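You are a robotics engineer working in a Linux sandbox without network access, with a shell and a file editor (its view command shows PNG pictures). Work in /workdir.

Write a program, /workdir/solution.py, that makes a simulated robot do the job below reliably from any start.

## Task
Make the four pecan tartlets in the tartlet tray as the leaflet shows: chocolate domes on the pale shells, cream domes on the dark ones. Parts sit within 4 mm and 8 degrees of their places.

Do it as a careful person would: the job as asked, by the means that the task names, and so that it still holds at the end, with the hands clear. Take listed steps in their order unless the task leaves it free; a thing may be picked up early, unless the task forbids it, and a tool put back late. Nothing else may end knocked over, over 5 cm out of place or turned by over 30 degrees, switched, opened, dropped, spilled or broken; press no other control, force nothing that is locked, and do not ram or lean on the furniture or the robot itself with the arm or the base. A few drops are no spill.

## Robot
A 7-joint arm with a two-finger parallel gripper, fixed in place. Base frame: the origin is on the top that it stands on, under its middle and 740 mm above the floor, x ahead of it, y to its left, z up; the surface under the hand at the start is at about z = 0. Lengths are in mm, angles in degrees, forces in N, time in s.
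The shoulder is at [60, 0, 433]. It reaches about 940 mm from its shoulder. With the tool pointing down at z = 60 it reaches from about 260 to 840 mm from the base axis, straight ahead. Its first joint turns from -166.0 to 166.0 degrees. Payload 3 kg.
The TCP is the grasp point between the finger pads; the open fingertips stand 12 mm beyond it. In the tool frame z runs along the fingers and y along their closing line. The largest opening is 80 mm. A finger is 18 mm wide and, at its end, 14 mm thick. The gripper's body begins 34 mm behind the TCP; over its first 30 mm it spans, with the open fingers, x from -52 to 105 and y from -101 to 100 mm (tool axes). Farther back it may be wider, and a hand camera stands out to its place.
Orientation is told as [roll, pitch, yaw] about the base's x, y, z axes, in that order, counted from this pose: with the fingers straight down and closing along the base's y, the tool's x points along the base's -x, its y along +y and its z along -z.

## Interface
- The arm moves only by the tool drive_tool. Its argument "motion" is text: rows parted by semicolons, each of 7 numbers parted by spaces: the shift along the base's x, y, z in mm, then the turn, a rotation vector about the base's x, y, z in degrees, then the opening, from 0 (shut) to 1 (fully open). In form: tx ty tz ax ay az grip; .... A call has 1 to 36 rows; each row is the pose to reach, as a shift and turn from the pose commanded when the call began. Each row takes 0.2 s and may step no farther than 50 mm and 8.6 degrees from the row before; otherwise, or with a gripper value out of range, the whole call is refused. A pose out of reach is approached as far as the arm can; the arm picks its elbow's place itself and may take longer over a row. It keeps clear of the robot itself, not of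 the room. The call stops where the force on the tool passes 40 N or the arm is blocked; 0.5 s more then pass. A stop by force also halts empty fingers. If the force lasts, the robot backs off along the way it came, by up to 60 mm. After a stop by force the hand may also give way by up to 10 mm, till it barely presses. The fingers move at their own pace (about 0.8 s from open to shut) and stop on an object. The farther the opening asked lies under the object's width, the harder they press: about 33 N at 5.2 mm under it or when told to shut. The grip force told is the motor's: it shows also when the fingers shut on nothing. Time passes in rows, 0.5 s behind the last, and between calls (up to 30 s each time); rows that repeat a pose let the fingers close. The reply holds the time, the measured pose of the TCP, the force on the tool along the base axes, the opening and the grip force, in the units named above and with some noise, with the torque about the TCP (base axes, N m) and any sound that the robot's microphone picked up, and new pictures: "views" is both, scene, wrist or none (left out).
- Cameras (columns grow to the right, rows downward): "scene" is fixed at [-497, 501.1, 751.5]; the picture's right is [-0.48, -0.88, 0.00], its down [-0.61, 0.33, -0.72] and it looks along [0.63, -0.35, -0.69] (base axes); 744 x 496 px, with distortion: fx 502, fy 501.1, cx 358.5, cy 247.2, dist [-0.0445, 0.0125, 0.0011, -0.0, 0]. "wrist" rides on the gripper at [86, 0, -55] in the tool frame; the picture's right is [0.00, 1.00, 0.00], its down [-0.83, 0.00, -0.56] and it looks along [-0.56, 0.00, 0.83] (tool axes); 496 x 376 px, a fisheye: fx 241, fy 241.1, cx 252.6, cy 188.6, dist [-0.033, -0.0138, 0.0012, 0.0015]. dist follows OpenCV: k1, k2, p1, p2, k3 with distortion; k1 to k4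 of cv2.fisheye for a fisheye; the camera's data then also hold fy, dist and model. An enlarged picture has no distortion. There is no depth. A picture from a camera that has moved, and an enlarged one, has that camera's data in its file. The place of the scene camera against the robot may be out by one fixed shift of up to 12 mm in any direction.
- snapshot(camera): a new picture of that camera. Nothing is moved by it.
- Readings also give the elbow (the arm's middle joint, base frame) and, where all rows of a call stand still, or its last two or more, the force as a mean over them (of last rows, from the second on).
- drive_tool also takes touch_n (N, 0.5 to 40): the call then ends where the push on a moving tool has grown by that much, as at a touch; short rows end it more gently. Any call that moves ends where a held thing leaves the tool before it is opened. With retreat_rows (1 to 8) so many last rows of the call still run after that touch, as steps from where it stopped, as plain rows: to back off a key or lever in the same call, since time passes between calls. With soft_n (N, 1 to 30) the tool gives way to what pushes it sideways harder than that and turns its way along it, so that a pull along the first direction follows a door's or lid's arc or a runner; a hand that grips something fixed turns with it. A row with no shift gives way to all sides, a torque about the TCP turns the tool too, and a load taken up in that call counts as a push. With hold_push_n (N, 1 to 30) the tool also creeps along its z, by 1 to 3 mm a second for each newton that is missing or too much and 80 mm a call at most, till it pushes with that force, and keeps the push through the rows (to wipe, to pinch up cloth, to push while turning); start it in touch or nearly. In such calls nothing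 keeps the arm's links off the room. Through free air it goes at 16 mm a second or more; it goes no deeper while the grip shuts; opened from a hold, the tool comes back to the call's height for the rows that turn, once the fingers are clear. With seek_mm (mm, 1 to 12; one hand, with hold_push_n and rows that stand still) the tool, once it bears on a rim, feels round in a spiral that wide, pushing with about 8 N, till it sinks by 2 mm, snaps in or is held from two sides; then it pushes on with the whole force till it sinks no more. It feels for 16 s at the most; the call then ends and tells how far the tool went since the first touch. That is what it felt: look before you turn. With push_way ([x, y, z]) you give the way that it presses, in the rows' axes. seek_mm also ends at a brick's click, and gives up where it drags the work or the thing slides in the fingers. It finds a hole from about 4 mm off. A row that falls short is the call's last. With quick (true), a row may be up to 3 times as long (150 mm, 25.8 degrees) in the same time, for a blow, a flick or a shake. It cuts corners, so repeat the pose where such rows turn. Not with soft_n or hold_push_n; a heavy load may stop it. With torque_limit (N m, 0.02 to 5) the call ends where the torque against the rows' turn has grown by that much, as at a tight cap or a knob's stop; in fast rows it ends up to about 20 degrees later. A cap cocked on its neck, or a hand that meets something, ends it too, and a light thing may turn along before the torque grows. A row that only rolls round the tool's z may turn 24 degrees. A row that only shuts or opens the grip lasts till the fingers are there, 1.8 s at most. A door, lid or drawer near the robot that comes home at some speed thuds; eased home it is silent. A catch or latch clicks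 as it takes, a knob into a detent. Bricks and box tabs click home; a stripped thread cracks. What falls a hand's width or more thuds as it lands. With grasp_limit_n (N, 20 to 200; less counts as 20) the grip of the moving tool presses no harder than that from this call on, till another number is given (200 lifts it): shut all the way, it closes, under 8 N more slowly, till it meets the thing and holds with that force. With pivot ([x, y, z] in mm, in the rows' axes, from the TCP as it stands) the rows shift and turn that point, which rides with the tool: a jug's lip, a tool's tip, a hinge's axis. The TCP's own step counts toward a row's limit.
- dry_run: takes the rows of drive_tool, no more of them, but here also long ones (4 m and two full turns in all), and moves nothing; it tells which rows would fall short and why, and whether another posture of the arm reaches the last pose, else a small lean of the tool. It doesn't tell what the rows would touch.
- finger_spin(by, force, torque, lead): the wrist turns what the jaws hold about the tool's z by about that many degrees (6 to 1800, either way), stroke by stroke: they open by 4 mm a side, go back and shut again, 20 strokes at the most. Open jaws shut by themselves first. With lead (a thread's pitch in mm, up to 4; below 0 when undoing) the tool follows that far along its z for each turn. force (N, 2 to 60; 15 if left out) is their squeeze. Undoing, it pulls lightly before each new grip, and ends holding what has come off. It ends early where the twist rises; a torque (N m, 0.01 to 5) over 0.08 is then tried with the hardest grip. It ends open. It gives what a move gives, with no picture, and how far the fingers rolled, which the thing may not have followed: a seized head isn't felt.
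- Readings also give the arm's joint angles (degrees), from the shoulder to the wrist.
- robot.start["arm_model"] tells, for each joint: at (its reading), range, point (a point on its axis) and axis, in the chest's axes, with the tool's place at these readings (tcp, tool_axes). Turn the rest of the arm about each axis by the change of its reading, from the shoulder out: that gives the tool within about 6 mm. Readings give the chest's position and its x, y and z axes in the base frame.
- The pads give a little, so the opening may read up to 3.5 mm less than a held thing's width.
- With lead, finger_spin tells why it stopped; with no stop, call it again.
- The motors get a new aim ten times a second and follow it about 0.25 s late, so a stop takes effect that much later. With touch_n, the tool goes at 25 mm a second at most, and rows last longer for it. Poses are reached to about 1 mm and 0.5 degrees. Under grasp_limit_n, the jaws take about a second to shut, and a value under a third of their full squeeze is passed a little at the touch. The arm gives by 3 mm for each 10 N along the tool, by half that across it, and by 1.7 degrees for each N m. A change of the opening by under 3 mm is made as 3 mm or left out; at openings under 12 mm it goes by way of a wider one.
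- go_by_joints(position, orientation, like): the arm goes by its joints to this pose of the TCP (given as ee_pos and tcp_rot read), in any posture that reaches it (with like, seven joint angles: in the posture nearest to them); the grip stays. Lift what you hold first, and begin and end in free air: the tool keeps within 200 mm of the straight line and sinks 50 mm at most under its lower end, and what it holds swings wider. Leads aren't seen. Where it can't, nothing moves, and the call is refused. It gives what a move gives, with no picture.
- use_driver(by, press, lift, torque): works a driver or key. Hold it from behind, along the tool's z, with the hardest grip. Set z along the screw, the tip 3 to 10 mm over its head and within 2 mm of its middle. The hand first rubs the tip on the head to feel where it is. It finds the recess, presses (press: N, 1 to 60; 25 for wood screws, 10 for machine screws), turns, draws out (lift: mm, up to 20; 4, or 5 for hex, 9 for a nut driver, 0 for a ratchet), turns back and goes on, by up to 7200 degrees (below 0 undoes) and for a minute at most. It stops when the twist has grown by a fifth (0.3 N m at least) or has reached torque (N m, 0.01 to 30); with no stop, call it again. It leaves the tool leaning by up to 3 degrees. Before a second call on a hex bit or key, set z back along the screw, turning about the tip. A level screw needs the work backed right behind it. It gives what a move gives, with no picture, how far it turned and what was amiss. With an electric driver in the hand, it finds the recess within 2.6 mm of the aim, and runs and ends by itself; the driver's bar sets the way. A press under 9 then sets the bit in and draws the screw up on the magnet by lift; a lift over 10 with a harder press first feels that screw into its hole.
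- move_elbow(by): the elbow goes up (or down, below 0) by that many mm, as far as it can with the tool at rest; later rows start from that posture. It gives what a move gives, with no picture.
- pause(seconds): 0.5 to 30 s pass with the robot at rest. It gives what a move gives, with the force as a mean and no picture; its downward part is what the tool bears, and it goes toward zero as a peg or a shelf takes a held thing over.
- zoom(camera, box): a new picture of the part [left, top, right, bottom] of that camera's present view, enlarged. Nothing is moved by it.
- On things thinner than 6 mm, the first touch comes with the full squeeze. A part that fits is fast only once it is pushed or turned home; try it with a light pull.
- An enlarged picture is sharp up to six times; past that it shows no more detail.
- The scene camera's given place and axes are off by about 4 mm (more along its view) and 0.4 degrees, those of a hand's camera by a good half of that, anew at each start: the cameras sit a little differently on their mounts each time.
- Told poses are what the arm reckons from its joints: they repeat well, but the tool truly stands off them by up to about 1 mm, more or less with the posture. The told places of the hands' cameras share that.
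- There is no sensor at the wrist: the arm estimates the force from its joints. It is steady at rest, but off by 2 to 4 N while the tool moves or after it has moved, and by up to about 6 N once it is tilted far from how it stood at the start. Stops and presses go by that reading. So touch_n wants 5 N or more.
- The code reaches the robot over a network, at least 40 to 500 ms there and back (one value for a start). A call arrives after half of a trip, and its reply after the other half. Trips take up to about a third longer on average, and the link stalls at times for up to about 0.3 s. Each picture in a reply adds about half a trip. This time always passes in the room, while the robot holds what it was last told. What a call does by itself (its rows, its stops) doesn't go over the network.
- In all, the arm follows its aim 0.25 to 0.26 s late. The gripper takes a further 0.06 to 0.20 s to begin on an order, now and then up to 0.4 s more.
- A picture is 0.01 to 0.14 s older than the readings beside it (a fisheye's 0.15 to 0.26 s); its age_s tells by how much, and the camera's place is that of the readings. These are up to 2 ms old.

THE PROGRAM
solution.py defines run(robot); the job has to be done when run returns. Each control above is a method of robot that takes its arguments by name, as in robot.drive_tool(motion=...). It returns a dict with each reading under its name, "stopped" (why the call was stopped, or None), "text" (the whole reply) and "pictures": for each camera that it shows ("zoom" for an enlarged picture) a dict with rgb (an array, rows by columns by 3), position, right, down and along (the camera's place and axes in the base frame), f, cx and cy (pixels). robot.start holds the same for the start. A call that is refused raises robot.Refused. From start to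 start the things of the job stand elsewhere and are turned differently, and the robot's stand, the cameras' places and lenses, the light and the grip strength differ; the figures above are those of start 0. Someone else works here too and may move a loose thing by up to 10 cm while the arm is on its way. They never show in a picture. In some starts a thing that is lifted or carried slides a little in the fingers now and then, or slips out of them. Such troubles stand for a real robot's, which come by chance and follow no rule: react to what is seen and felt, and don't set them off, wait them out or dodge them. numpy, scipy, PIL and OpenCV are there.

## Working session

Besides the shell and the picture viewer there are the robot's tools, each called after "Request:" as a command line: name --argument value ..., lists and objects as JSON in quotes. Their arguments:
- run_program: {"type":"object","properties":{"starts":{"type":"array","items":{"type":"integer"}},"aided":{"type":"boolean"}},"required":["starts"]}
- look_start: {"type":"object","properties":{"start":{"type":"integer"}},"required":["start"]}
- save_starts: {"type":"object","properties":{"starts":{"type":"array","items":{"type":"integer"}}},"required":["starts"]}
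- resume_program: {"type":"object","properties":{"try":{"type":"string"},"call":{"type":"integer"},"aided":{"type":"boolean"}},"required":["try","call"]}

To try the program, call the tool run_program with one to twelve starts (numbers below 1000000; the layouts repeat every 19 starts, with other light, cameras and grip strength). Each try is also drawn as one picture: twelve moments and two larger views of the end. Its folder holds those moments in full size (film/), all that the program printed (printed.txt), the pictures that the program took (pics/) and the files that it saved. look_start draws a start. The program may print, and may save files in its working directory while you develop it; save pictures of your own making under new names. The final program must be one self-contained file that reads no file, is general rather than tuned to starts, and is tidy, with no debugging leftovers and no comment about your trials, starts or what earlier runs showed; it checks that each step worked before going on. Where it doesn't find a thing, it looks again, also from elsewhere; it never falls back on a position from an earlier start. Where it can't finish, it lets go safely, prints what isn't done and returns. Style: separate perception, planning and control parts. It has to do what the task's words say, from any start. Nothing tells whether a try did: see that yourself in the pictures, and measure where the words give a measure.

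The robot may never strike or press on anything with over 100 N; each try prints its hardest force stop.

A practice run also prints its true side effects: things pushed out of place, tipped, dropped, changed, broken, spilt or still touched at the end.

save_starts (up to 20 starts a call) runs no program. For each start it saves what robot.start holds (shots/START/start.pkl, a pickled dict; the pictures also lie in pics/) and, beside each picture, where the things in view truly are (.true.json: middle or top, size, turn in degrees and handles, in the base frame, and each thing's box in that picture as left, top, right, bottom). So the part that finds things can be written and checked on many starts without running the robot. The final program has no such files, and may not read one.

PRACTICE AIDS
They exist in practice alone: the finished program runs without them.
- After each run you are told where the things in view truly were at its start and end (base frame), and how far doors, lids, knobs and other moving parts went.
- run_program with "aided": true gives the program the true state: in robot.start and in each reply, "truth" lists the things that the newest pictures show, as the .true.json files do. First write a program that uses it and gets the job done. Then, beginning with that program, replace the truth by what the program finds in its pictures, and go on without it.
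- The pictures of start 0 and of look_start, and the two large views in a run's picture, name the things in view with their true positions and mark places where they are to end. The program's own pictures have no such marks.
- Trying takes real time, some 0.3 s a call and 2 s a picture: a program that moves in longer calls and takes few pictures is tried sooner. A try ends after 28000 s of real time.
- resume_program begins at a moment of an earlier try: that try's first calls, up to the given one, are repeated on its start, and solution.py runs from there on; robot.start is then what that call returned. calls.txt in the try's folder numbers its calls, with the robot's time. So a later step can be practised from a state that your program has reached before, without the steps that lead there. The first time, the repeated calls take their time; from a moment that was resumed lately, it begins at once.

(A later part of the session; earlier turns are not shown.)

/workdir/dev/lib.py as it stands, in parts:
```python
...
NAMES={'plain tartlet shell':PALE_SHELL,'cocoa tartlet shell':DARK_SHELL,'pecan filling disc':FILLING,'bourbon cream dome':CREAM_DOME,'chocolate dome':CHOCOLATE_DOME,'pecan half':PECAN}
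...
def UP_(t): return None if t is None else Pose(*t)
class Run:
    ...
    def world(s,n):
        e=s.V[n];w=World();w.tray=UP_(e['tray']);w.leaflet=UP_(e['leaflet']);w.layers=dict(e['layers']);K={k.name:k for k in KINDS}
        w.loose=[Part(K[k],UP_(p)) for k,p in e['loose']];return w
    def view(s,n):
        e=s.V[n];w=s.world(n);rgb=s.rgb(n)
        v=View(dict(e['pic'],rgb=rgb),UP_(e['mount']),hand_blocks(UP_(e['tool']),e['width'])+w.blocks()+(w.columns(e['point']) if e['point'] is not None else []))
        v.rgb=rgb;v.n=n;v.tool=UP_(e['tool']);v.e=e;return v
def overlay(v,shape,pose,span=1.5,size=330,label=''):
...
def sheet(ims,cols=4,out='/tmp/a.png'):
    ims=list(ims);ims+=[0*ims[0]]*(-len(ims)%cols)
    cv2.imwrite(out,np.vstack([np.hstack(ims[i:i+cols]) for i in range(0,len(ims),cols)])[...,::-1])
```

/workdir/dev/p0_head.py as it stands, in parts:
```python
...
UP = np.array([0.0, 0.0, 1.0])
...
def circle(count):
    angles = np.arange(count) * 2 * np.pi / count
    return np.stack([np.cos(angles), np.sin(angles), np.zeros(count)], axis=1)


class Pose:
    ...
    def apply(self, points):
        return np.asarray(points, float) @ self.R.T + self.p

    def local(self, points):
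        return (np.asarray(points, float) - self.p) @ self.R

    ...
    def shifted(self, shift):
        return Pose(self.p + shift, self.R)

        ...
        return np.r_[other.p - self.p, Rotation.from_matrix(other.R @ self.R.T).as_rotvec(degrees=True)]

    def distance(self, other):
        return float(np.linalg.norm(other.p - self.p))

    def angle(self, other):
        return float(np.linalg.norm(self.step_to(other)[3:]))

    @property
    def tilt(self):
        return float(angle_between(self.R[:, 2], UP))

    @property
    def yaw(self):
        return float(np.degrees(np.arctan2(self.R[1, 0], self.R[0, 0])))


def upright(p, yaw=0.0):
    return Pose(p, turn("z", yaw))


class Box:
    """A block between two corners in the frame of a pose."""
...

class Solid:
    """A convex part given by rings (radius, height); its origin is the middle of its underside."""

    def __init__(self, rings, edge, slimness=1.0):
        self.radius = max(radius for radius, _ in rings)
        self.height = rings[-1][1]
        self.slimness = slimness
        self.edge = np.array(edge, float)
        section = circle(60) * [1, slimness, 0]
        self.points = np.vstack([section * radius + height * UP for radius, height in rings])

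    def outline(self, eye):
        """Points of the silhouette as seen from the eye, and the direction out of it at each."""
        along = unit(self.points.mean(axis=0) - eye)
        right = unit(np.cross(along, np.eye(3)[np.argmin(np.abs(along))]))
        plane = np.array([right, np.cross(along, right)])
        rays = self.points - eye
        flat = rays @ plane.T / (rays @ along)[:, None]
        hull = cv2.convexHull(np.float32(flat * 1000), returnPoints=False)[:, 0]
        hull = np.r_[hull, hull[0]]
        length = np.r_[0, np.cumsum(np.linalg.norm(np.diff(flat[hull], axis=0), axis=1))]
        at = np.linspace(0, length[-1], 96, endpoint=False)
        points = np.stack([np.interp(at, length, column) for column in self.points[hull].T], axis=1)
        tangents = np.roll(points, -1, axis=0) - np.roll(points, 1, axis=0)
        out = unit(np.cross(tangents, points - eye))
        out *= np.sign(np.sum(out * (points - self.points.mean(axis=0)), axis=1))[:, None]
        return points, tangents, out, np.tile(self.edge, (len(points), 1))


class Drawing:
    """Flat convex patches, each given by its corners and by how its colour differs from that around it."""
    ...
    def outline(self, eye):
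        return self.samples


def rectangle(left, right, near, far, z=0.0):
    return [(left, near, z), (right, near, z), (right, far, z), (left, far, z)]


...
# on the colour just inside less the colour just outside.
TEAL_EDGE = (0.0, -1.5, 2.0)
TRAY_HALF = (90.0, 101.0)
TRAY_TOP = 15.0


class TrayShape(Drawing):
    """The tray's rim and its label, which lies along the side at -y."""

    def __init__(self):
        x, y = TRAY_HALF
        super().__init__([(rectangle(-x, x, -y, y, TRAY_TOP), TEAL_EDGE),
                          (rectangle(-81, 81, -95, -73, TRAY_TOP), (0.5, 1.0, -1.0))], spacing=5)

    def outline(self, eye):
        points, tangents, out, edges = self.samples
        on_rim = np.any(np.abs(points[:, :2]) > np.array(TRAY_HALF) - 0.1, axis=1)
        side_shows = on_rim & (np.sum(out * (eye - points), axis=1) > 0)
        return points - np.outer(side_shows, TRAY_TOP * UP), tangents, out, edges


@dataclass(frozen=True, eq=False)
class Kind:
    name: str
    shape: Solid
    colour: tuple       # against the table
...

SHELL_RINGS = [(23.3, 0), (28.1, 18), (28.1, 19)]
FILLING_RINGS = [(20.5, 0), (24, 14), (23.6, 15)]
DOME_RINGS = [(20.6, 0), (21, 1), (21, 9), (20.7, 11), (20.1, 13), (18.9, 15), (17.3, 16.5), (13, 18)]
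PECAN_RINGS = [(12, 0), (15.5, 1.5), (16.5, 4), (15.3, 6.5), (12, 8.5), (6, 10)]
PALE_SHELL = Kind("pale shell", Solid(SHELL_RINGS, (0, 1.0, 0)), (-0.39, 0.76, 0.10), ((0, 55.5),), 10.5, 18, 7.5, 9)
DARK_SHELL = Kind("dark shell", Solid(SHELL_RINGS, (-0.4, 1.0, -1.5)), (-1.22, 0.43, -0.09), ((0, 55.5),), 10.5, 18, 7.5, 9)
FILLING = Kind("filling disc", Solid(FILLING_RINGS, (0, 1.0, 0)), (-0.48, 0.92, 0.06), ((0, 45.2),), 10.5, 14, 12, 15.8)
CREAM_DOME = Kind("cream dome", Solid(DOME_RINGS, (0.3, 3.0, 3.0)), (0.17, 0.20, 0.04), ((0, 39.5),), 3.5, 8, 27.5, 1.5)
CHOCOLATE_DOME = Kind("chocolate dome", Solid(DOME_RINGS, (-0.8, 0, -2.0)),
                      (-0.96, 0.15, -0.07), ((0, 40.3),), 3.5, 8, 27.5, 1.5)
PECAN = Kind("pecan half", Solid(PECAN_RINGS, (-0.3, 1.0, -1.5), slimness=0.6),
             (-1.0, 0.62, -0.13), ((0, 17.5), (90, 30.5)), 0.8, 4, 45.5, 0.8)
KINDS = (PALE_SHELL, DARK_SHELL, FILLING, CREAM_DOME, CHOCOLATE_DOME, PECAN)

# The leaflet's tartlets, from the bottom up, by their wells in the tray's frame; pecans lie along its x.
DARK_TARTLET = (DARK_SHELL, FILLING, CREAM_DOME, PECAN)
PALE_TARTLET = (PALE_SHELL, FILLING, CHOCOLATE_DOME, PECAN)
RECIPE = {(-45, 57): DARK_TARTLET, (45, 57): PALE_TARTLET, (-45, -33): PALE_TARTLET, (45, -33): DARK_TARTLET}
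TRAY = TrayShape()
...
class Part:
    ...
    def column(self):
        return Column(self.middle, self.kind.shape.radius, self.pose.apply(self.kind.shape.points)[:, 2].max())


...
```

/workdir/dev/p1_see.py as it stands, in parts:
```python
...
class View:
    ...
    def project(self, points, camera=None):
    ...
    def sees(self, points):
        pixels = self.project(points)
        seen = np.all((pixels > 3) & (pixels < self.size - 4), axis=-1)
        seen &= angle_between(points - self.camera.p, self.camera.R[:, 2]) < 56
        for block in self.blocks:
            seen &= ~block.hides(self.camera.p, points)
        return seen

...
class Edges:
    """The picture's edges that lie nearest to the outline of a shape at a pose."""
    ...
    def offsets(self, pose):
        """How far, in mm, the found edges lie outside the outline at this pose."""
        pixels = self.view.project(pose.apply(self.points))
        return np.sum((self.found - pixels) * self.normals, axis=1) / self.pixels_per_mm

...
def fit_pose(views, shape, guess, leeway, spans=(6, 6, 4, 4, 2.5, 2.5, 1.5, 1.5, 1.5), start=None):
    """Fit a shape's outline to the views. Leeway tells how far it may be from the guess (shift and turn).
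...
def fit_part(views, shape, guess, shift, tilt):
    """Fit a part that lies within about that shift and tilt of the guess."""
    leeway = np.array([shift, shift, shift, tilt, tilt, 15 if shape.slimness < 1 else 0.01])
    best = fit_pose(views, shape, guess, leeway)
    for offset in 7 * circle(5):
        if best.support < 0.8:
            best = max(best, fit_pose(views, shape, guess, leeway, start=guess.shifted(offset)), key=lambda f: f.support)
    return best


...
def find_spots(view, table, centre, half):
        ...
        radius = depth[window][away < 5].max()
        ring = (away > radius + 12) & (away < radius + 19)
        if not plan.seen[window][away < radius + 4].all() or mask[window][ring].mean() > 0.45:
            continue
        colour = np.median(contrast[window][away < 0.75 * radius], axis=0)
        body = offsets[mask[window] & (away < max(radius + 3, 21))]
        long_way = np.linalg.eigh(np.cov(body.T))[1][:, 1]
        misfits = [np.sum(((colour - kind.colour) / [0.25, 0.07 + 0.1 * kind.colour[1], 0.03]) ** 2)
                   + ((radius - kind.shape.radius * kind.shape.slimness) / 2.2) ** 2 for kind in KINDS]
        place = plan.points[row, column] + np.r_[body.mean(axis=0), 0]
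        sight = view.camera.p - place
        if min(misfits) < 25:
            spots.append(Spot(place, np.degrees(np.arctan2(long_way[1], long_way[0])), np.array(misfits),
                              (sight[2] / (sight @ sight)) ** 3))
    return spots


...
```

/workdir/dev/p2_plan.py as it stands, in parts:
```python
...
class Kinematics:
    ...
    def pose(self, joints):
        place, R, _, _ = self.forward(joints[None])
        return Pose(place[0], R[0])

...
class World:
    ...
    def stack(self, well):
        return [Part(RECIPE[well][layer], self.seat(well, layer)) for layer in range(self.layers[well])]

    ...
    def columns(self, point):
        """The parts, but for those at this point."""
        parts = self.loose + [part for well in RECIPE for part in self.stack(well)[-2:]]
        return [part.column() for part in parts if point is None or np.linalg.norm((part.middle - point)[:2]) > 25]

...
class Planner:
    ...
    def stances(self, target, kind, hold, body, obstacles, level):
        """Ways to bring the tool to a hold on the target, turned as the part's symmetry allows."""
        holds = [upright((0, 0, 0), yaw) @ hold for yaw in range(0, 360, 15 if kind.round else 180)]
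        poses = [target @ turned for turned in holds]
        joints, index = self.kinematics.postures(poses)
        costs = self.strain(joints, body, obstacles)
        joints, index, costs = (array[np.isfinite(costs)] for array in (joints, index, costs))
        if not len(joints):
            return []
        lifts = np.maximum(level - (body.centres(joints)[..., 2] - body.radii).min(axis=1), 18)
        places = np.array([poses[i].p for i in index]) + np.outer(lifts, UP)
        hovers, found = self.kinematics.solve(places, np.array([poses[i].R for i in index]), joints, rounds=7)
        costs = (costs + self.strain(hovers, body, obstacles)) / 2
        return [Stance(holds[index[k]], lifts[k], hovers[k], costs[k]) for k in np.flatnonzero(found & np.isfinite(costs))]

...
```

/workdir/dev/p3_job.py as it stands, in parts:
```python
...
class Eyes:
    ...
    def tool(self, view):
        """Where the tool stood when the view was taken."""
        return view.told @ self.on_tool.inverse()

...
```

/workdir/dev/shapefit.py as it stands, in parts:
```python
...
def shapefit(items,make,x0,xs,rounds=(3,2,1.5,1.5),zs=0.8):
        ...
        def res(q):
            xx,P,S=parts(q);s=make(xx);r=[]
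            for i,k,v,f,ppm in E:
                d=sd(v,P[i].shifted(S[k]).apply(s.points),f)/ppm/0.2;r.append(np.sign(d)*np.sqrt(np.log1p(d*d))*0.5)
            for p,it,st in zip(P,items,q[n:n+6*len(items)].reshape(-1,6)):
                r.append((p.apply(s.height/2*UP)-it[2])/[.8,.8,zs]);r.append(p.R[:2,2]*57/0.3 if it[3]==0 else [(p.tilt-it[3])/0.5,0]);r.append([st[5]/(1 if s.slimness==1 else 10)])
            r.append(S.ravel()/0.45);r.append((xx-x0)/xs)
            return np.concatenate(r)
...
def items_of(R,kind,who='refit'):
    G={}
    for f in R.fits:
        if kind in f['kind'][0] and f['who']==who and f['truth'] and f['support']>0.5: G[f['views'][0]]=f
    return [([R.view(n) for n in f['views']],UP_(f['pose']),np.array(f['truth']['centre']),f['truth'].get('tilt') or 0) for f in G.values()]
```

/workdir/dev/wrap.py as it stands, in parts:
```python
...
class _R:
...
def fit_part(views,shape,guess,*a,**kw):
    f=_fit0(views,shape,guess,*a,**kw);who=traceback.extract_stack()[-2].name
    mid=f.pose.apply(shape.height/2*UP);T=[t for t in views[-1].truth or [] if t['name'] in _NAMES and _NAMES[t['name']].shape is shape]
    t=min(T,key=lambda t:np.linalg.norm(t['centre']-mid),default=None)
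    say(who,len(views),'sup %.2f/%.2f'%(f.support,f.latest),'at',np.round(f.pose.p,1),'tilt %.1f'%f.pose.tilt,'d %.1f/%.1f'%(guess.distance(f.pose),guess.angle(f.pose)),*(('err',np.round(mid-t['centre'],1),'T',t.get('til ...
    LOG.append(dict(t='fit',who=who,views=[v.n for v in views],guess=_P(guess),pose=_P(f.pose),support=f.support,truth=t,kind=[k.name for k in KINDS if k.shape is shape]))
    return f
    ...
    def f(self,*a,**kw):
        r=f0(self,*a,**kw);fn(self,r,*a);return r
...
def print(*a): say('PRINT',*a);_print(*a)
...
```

View /tmp/a.png

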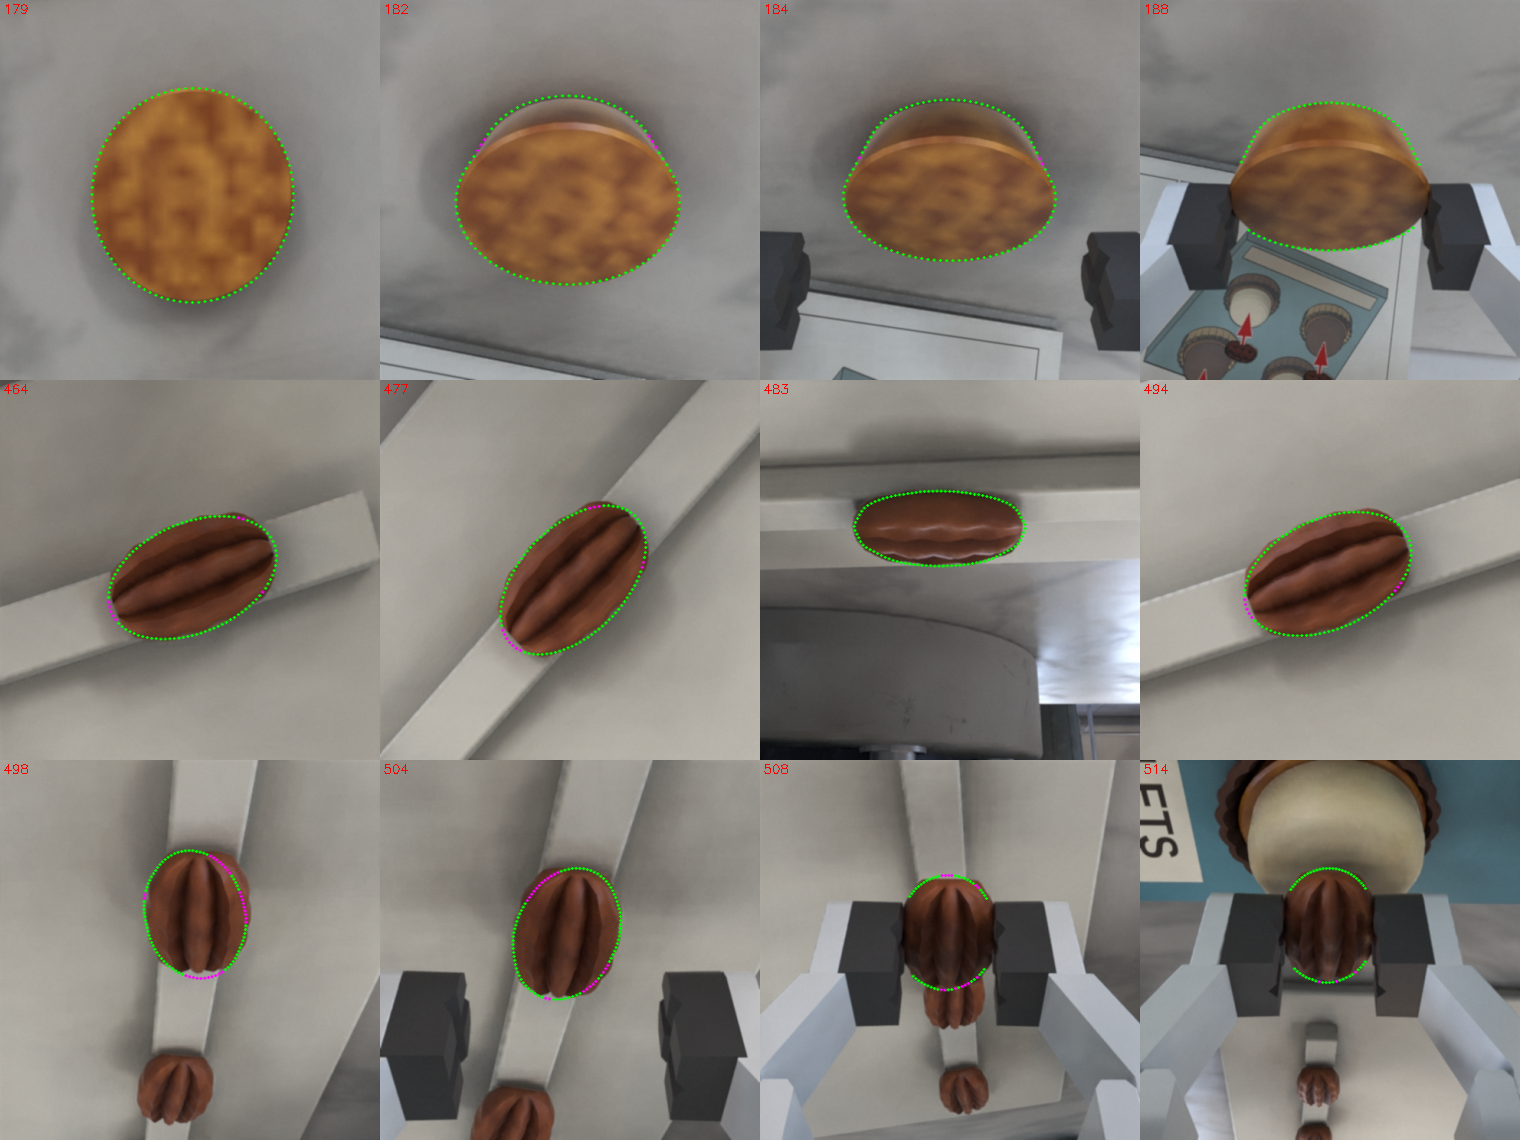

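```bash
cd /workdir; python - <<'E'
p='dev/p0_head.py';s=open(p).read()
a=s.index('class Solid:');b=s.index('    def outline(self, eye):\n        """Points of the sil')
s=s[:a]+'''class Solid:
    """A convex part whose origin is the middle of its underside.

    It is given by round rings (radius, height) or by blunt ovals (half length, half width, height).
    """

    def __init__(self, rings, edge, bluntness=0.0):
        self.round = len(rings[0]) == 2
        self.radius = max(ring[0] for ring in rings)
        self.half_width = max(ring[-2] for ring in rings)
        self.height = rings[-1][-1]
        self.edge = np.array(edge, float)
        section = np.sign(circle(60)) * np.abs(circle(60)) ** (1 - bluntness)
        self.points = np.vstack([section * [ring[0], ring[-2], 0] + ring[-1] * UP for ring in rings])

'''+s[b:]
s=s.replace('''
    @property
    def round(self):
        return self.shape.slimness == 1.0
''','')
s=s.replace("PECAN_RINGS = [(12, 0), (15.5, 1.5), (16.5, 4), (15.3, 6.5), (12, 8.5), (6, 10)]","PECAN_RINGS = [(16, 9.5, 0), (16.5, 10, 2), (16.5, 10, 4.5), (15.5, 8.5, 7), (13, 6, 9), (9, 2, 10)]")
s=s.replace("slimness=0.6","bluntness=0.15")
open(p,'w').write(s)
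E
sed -i 's/15 if shape.slimness < 1 else 0.01/0.01 if shape.round else 15/; s/kind.shape.radius \* kind.shape.slimness/kind.shape.half_width/' dev/p1_see.py
sed -i 's/kind\.round/kind.shape.round/' dev/p2_plan.py dev/p3_job.py
sed -i 's/if shape.slimness<1 else/if not shape.round else/' dev/wrap.py; sed -i 's/s.slimness==1/s.round/' dev/shapefit.py
cat > /tmp/d4.py <<'E'
exec(open('/workdir/dev/shapefit.py').read())
R=Run('015')
it=items_of(R,'pecan')
it=[([v for v in vs if v.sees(np.array([c]))[0]],upright(c-[0,0,5],[f for f in R.fits if f['views'][0]==vs[0].n][0]['truth']['yaw']),c+[0,-1,1.0],t) for vs,p,c,t in it]
it=[i for i in it if len(i[0])>1]
H=[0,2,4.5,7,9,10]
make=lambda x: Solid(list(zip(x[:6],x[6:12],H)),PECAN.shape.edge,x[12]/10)
x0=np.array([16,16.5,16.5,15.5,13,9, 9.5,10,10,8.5,6,2, 1.5])
x,P,S=shapefit(it,make,x0,np.ones(13)*1.5,rounds=(3,2,2,1.5,1.5,1.5))
print([(p.apply(5*UP)-i[2],round(p.yaw-i[1].yaw,1)) for p,i in zip(P,it)])
k=0;ims=[]
for i,p in zip(it,P):
    for v in i[0]: ims.append(overlay(v,make(x),p.shifted(S[k]),size=300));k+=1
sheet(ims[:10],5)
print('disc')
it=items_of(R,'filling');it=[(v,upright(c-[0,0,7.5]),c+[0,0,1.0],t) for v,p,c,t in it]
H=[0,13.5,15]
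make=lambda x: Solid(list(zip(x,H)),FILLING.shape.edge)
x,P,S=shapefit(it,make,np.array([20.5,24,23.6]),np.ones(3)*1.5,rounds=(3,2,2,1.5,1.5,1.5))
print([(p.apply(7.5*UP)-i[2]) for p,i in zip(P,it)])
for kind in (CREAM_DOME,CHOCOLATE_DOME):
    it=items_of(R,kind.name);it=[(v,p,c+[0,0,1.0],t) for v,p,c,t in it]
    H=[0,1,9,11,13,15,16.5,18]
    make=lambda x: Solid(list(zip(x,H)),kind.shape.edge)
    x,P,S=shapefit(it,make,np.array([20.6,21,21,20.7,20.1,18.9,17.3,13]),np.ones(8)*1.,rounds=(3,2,1.5,1.5))
    print([(p.apply(9*UP)-i[2]) for p,i in zip(P,it)])
E
python /tmp/d4.py
```

```text
3 [14.27, 16.25, 16.16, 13.7, 11.07, 8.1, 9.3, 9.71, 10.01, 9.38, 3.95, 1.27, 2.53] cost 701
2 [14.2, 16.11, 16.26, 14.04, 10.98, 8.36, 8.26, 9.68, 10.02, 9.38, 4.7, 1.75, 2.51] cost 210
2 [14.06, 15.9, 16.28, 14.29, 11.12, 8.6, 7.97, 9.68, 10.02, 9.43, 5.0, 2.08, 2.51] cost 185
1.5 [13.83, 15.78, 16.29, 14.47, 11.21, 8.69, 7.75, 9.68, 10.02, 9.51, 5.21, 2.26, 2.5] cost 181
1.5 [13.8, 15.74, 16.3, 14.53, 11.28, 8.8, 7.68, 9.67, 10.01, 9.55, 5.29, 2.35, 2.51] cost 174
1.5 [13.79, 15.73, 16.3, 14.52, 11.27, 8.77, 7.68, 9.67, 10.0, 9.55, 5.28, 2.35, 2.53] cost 172
[(array([-0.4,  0.2,  0.5]), 0.5), (array([-0.6,  0.7, -0.1]), 0.3), (array([-0.8,  0.9,  0.1]), 0.5), (array([-0.3,  0.1,  0.5]), 0.5)]
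disc
3 [19.88, 23.64, 22.66] cost 1262
2 [20.06, 23.73, 22.49] cost 590
2 [20.21, 23.77, 22.47] cost 404
1.5 [20.23, 23.74, 22.36] cost 318
1.5 [20.32, 23.78, 22.36] cost 324
1.5 [20.25, 23.73, 22.27] cost 322
[array([ 0.3, -1.2,  0.7]), array([-0.2, -0.2,  0.7]), array([ 1.2, -0.3,  0.7]), array([ 0.8, -0.2,  1.1])]
3 [20.27, 21.0, 21.14, 20.72, 20.25, 18.97, 17.56, 13.0] cost 203
2 [20.27, 21.06, 21.17, 20.7, 20.29, 18.99, 17.64, 13.0] cost 38
1.5 [20.28, 21.09, 21.18, 20.7, 20.29, 18.99, 17.66, 13.0] cost 32
1.5 [20.28, 21.09, 21.18, 20.7, 20.3, 18.99, 17.67, 13.0] cost 32
[array([-0.1, -0.5,  0.8]), array([-0.3, -1.6,  0.5])]
3 [19.2, 19.87, 20.48, 20.24, 19.66, 18.72, 16.95, 13.0] cost 454
2 [19.73, 20.13, 20.61, 20.23, 19.6, 18.61, 16.65, 13.0] cost 114
1.5 [19.69, 20.18, 20.64, 20.21, 19.61, 18.61, 16.65, 12.37] cost 86
1.5 [19.69, 20.18, 20.63, 20.26, 19.62, 18.62, 16.66, 13.0] cost 81
[array([ 0.1, -1.5, -0.1]), array([-0.9, -0.4,  0.9])]
```

View /tmp/a.png

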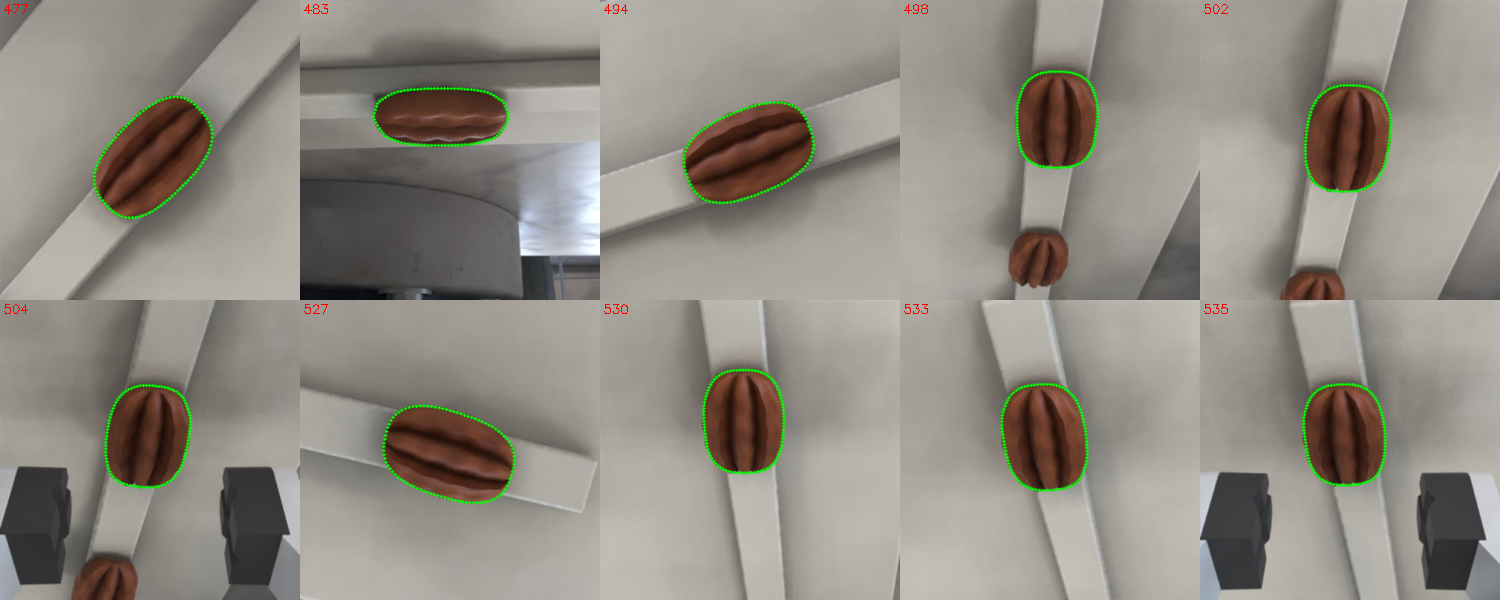

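```bash
cd /workdir; python - <<'E'
p='dev/p0_head.py';s=open(p).read()
a=s.index('SHELL_RINGS =');b=s.index('KINDS = (')
s=s[:a]+'''SHELL_RINGS = [(23.3, 0), (28.1, 18), (28.1, 19)]
FILLING_RINGS = [(20.3, 0), (23.8, 13.5), (22.6, 15)]
DOME_RINGS = [(20.4, 0), (21.1, 1), (21.1, 9), (20.7, 11), (20.3, 13), (19, 15), (17.6, 16.5), (13, 18)]
GLOSSY_DOME_RINGS = [(radius - 0.55, height) for radius, height in DOME_RINGS]
PECAN_RINGS = [(13.8, 7.7, 0), (15.7, 9.7, 2), (16.3, 10, 4.5), (14.5, 9.5, 7), (11.3, 5.3, 9), (8.8, 2.4, 10)]
PALE_SHELL = Kind("pale shell", Solid(SHELL_RINGS, (0, 1.0, 0)), (-0.39, 0.76, 0.10), ((0, 57),), 10.5, 18, 7.5, 9)
DARK_SHELL = Kind("dark shell", Solid(SHELL_RINGS, (-0.4, 1.0, -1.5)), (-1.22, 0.43, -0.09), ((0, 57),), 10.5, 18, 7.5, 9)
FILLING = Kind("filling disc", Solid(FILLING_RINGS, (0, 1.0, 0)), (-0.48, 0.92, 0.06), ((0, 47.3),), 10, 14, 11.5, 16)
CREAM_DOME = Kind("cream dome", Solid(DOME_RINGS, (0.3, 3.0, 3.0)), (0.17, 0.20, 0.04), ((0, 41.8),), 3.5, 8, 26, 2)
CHOCOLATE_DOME = Kind("chocolate dome", Solid(GLOSSY_DOME_RINGS, (-0.8, 0, -2.0)),
                      (-0.96, 0.15, -0.07), ((0, 41.8),), 3.5, 8, 26, 2)
PECAN = Kind("pecan half", Solid(PECAN_RINGS, (-0.3, 1.0, -1.5), bluntness=0.25),
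             (-1.0, 0.62, -0.13), ((0, 20), (90, 33)), 0.8, 4, 44, 0.8)
'''+s[b:]
open(p,'w').write(s)
E
cat > /tmp/d5.py <<'E'
exec(open('/workdir/dev/lib.py').read())
ims=[]
for d in ('015','013_start2','013_start7'):
  R=Run(d)
  for n,e in R.V.items():
    if 'measure_tray' in e['stack']:
        v=R.view(n);w=R.world(n);f=fit_pose([v],TRAY,w.tray,np.array([30,30,3,.3,.3,20]))
        # rectify at z=15 in tray frame
        t=np.arange(-110,110,0.5);P=np.stack(np.meshgrid(t,t,[15.]),-1)[:,:,0]
        im=cv2.remap(np.ascontiguousarray(v.rgb),np.float32(v.project(f.pose.apply(P))),None,cv2.INTER_LINEAR)
        g=cv2.GaussianBlur(np.float32(im).mean(2),(0,0),1);G=np.hypot(*np.gradient(g));o=[]
        for x0,y0 in ((-45,57),(45,57),(-45,-33),(45,-33)):
            best=max(((ndimage.map_coordinates(np.minimum(G,2.5),[(y0+dy+r*circle(90)[:,1]+110)*2,(x0+dx+r*circle(90)[:,0]+110)*2],order=1).mean(),dx,dy,r) for dx in np.arange(-2,2.1,.5) for dy in np.arange(-2.5,2.1,.5) for r in np.arange(26,29,.5)))
            o.append('(%.1f %.1f r%.1f)'%(x0+best[1],y0+best[2],best[3]))
        print(d,n,np.round(f.pose.p,1),round(f.support,2),*o);ims.append(im)
sheet(ims[:3],3)
E
python /tmp/d5.py
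```

```text
015 29 [328.5   3.9   1. ] 0.86 (-44.0 56.0 r27.5) (45.5 56.0 r27.5) (-44.0 -34.0 r27.5) (45.5 -33.5 r27.5)
015 32 [326.    4.3   0.2] 0.99 (-45.0 56.5 r28.0) (45.5 57.5 r27.5) (-45.0 -32.5 r27.5) (45.5 -32.5 r27.5)
013_start2 29 [313.1 130.3   0. ] 0.84 (-44.5 56.5 r27.5) (45.5 56.5 r27.5) (-44.5 -33.5 r27.5) (45.5 -33.5 r27.5)
013_start2 32 [312.8 130.8   0.3] 0.84 (-44.5 56.5 r27.5) (45.5 56.0 r27.5) (-44.5 -33.5 r27.5) (45.5 -33.5 r27.5)
013_start7 30 [273.8  29.    0.5] 0.85 (-44.5 56.0 r27.5) (45.5 56.0 r27.5) (-44.5 -34.0 r27.5) (45.5 -34.0 r27.5)
013_start7 33 [271.3  29.6  -1.1] 1.0 (-45.0 57.5 r28.0) (45.5 57.5 r28.0) (-44.0 -32.5 r27.5) (45.5 -32.5 r27.5)
```

View /tmp/a.png

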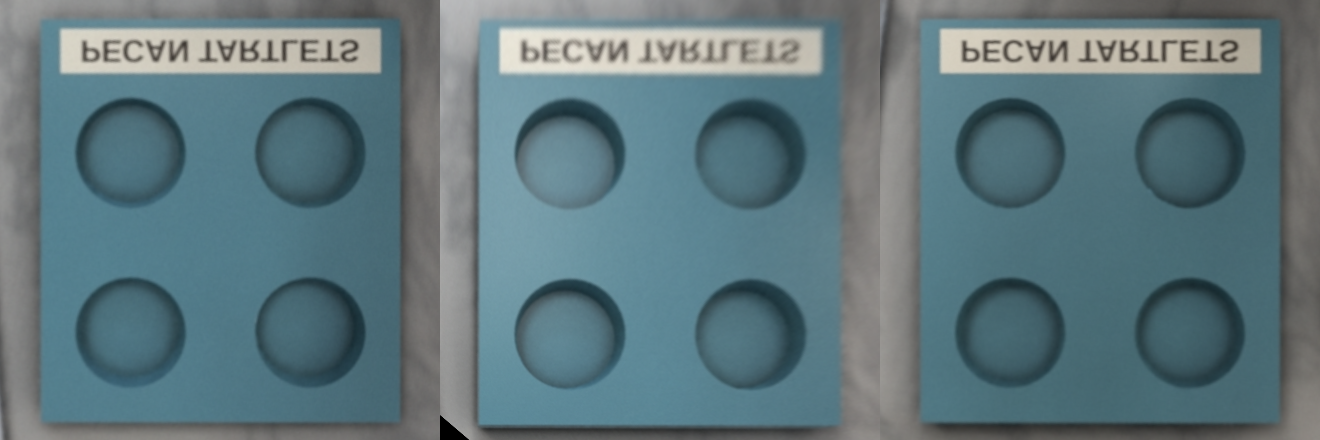

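```bash
cd /workdir; sed -i 's/RECIPE = .*/RECIPE = {(-45, 56): DARK_TARTLET, (45, 56): PALE_TARTLET, (-45, -34): PALE_TARTLET, (45, -34): DARK_TARTLET}/' dev/p0_head.py
cat > /tmp/d6.py <<'E'
exec(open('/workdir/dev/lib.py').read())
ims=[]
RUN=['015','013_start2','013_start7','014','016']
wells=Drawing([(np.array([*w,15])+27.5*circle(24),(-1.,0,0)) for w in RECIPE],spacing=7)
for d in RUN[:3]:
  R=Run(d)
  for n,e in R.V.items():
    if 'measure_tray' in e['stack']:
        v=R.view(n);w=R.world(n);f=fit_pose([v],wells,w.tray,np.array([30,30,3,.3,.3,20]),spans=(4,3,2,1.5,1.5))
        E=Edges(v,TRAY,f.pose,3);o=E.offsets(f.pose);P=E.points;eye=f.pose.local(v.camera.p);s=[]
        for name,m in (('L',P[:,0]<-89),('R',P[:,0]>89),('N',P[:,1]<-100),('F',P[:,1]>100),('l',abs(P[:,0]+81)<.01),('r',abs(P[:,0]-81)<.01),('n',abs(P[:,1]+95)<.01),('f',abs(P[:,1]+73)<.01)):
            if m.any(): s.append('%s%s %.1f'%(name,'*' if P[m,2].mean()<7 else '',np.median(o[m])))
        print(d,n,f.pose.p,round(f.support,2),'eye',eye,*s)
        if len(ims)<2: 
            ims.append(cv2.resize(v.rgb,(700,700)))
sheet(ims,2)
E
sed -i "s/w.layers=dict(e\['layers'\])/w.layers=dict(zip(RECIPE,e['layers'].values()))/" dev/lib.py; python /tmp/d6.py
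```

```text
015 29 [328.6   3.8   0.7] 1.0 eye [-52.6 -11.7 283.5] L 0.1 R 0.3 N 0.1 F 0.1 l -0.5 r -0.4 n 1.7 f -0.6
015 32 [327.6   3.8   0.9] 1.0 eye [-107.8  130.5  234.5] L* -0.7 R 0.0 N 0.7 F* -1.5 l -1.0 r 0.5 n 1.6 f -0.6
013_start2 29 [313.4 130.4  -0.3] 1.0 eye [ -7.2  54.9 283.8] L -0.1 R 0.3 N 0.1 F 0.8 l -0.8 r -0.4 n 2.1 f -0.7
013_start2 32 [313.1 131.    0.1] 1.0 eye [ 12.7 -16.6 288.1] L -0.1 R 0.3 N 0.3 F 0.4 l -0.5 r -0.9 n 2.1 f -0.7
013_start7 30 [273.6  28.9   0.6] 1.0 eye [  0.2  54.6 279.9] L -0.1 R -0.2 N -0.2 F 0.3 l -0.9 r -1.0 n 1.8 f -0.8
013_start7 33 [274.3  28.3  -0.1] 1.0 eye [133.7 195.  159.4] L -0.3 R* -1.3 N 0.4 F* -2.0 l -0.1 r -1.0 n 0.8 f -0.3
```

```bash
cd /workdir; python - <<'E'
p='dev/p0_head.py';s=open(p).read()
a=s.index('TEAL_EDGE =');b=s.index('@dataclass(frozen=True, eq=False)\nclass Kind')
s=s[:a]+'''TRAY_HALF = (90.0, 101.0)
TRAY_TOP = 15.0
WELLS = ((-45, 56), (45, 56), (-45, -34), (45, -34))


class TrayShape(Drawing):
    """The tray's top: its rim, its wells and its label, which lies along the side at -y."""

    def __init__(self):
        x, y = TRAY_HALF
        super().__init__([(rectangle(-x, x, -y, y, TRAY_TOP), (0, -1.5, 2.0)),
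                          (rectangle(-80.4, 80.4, -96.5, -73.7, TRAY_TOP), (0.5, 1.0, -1.0))]
                         + [((*well, TRAY_TOP) + 27.5 * circle(26), (-1.0, 0, 0)) for well in WELLS], spacing=6)

    def outline(self, eye):
        """Without the stretches of the rim where a side of the tray shows."""
        points, _, out, _ = self.samples
        on_rim = np.any(np.abs(points[:, :2]) > np.array(TRAY_HALF) - 0.1, axis=1)
        clear = ~on_rim | (np.sum(out * (eye - points), axis=1) < 0)
        return [column[clear] for column in self.samples]


'''+s[b:]
s=s.replace("RECIPE = {(-45, 56): DARK_TARTLET, (45, 56): PALE_TARTLET, (-45, -34): PALE_TARTLET, (45, -34): DARK_TARTLET}","RECIPE = dict(zip(WELLS, (DARK_TARTLET, PALE_TARTLET, PALE_TARTLET, DARK_TARTLET)))")
open(p,'w').write(s)
E
cat > /tmp/d7.py <<'E'
exec(open('/workdir/dev/lib.py').read())
R=Run('015');TT=upright((328,4,0),-130);K={k.name:k for k in KINDS};ims=[]
for n,e in R.V.items():
    if 'check_tray' in e['stack']:
        v=R.view(n);w=R.world(n);kind=K[e['load'][0]];L=v.tool@UP_(e['load'][1]);r=kind.shape.radius+2
        v.blocks+=w.columns(None)+[Box((-r,-r,0),(r,r,kind.shape.height),L)]
        f=fit_pose([v],TRAY,w.tray,np.array([3,3,3,.3,.3,1]),spans=(6,4,3,2,2))
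        well=min(WELLS,key=lambda x:np.linalg.norm(TT.local(L.p)[:2]-x));dt=f.pose.apply([*well,kind.seat])-TT.apply([*well,kind.seat])
        v2=R.view(n-1);g=fit_part([v2],kind.shape,L,2,4);t=min((t for t in v2.e['truth'] if NAMES.get(t['name']) is kind),key=lambda t:np.linalg.norm(t['centre']-L.p))
        dl=g.pose.apply(kind.shape.height/2*UP)-t['centre']
        print(n,kind.name[:5],'sup %.2f share %.2f'%(f.support,f.share),'tray',dt@v.tool.R,'load',dl@v.tool.R,'diff',(dl-dt)@v.tool.R,'dyaw %.1f'%(f.pose.yaw+130))
        if n in(74,104,195,256,319,512): ims.append(overlay(v,TRAY,f.pose,2,496))
sheet(ims,3)
E
python /tmp/d7.py
```

```text
74 dark  sup 1.00 share 0.46 tray [-0.  -0.1 -0.2] load [ 0.  -0.1 -1. ] diff [ 0.  -0.  -0.8] dyaw -0.4
104 pale  sup 0.95 share 0.48 tray [-0.8 -0.  -1. ] load [-0.1 -0.4 -2.5] diff [ 0.6 -0.4 -1.5] dyaw -0.2
134 pale  sup 0.88 share 0.35 tray [-0.6  0.4 -0. ] load [ 0.1 -0.1 -1.7] diff [ 0.7 -0.5 -1.6] dyaw -0.2
165 dark  sup 0.97 share 0.34 tray [-0.2 -1.3 -0.3] load [-2.  -0.5 -1.4] diff [-1.8  0.8 -1. ] dyaw -0.1
195 filli sup 0.93 share 0.25 tray [-0.2 -0.  -0.2] load [-1.7 -0.6  0.5] diff [-1.5 -0.5  0.6] dyaw -0.4
226 filli sup 0.96 share 0.27 tray [-0.7  0.6 -0.5] load [-2.3  0.4 -0.1] diff [-1.6 -0.2  0.4] dyaw -0.2
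256 filli sup 0.96 share 0.28 tray [-1.7 -0.2 -0.6] load [-3.   0.5  0.6] diff [-1.3  0.7  1.2] dyaw -0.5
288 filli sup 0.40 share 0.21 tray [-1.   0.6 -0.3] load [-2.3 -0.3  0.4] diff [-1.3 -0.9  0.7] dyaw -0.3
319 cream sup 1.00 share 0.28 tray [-1.1  0.3  0. ] load [-2.3  0.6  0.9] diff [-1.2  0.3  0.9] dyaw -0.4
348 choco sup 0.97 share 0.23 tray [-0.1 -0.3 -0.6] load [-1.2  0.3 -0.7] diff [-1.1  0.6 -0.1] dyaw -0.1
379 choco sup 0.87 share 0.21 tray [-1.1  0.7  0.2] load [-1.8  0.7 -0.2] diff [-0.7 -0.  -0.4] dyaw -0.3
410 cream sup 0.77 share 0.27 tray [-1.7 -1.1 -0.3] load [-2.1 -0.9 -0.2] diff [-0.5  0.3  0.1] dyaw -0.3
418 cream sup 0.80 share 0.29 tray [-1.3 -1.  -0.2] load [-0.7 -0.7 -2.2] diff [ 0.5  0.4 -2. ] dyaw -0.4
426 cream sup 0.77 share 0.31 tray [-1.3 -1.2 -0.4] load [ 1.2 -1.7 -2.9] diff [ 2.5 -0.5 -2.5] dyaw -0.3
434 cream sup 0.72 share 0.36 tray [-1.3 -1.4 -0.4] load [ 1.6 -1.6 -3.6] diff [ 3.  -0.2 -3.2] dyaw -0.3
442 cream sup 0.73 share 0.38 tray [-1.3 -1.3 -0.7] load [ 3.2 -3.  -5. ] diff [ 4.5 -1.7 -4.4] dyaw -0.3
450 cream sup 0.73 share 0.37 tray [-1.2 -1.4 -0.7] load [ 2.9 -2.8 -4.4] diff [ 4.1 -1.4 -3.7] dyaw -0.3
512 pecan sup 0.86 share 0.55 tray [-1.3  0.4 -0.2] load [ 0.9  0.7 -2.1] diff [ 2.1  0.4 -2. ] dyaw -0.3
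544 pecan sup 0.86 share 0.57 tray [-0.8 -1.9 -0.3] load [ 3.  -0.7 -3.2] diff [ 3.8  1.1 -2.9] dyaw -0.3
```

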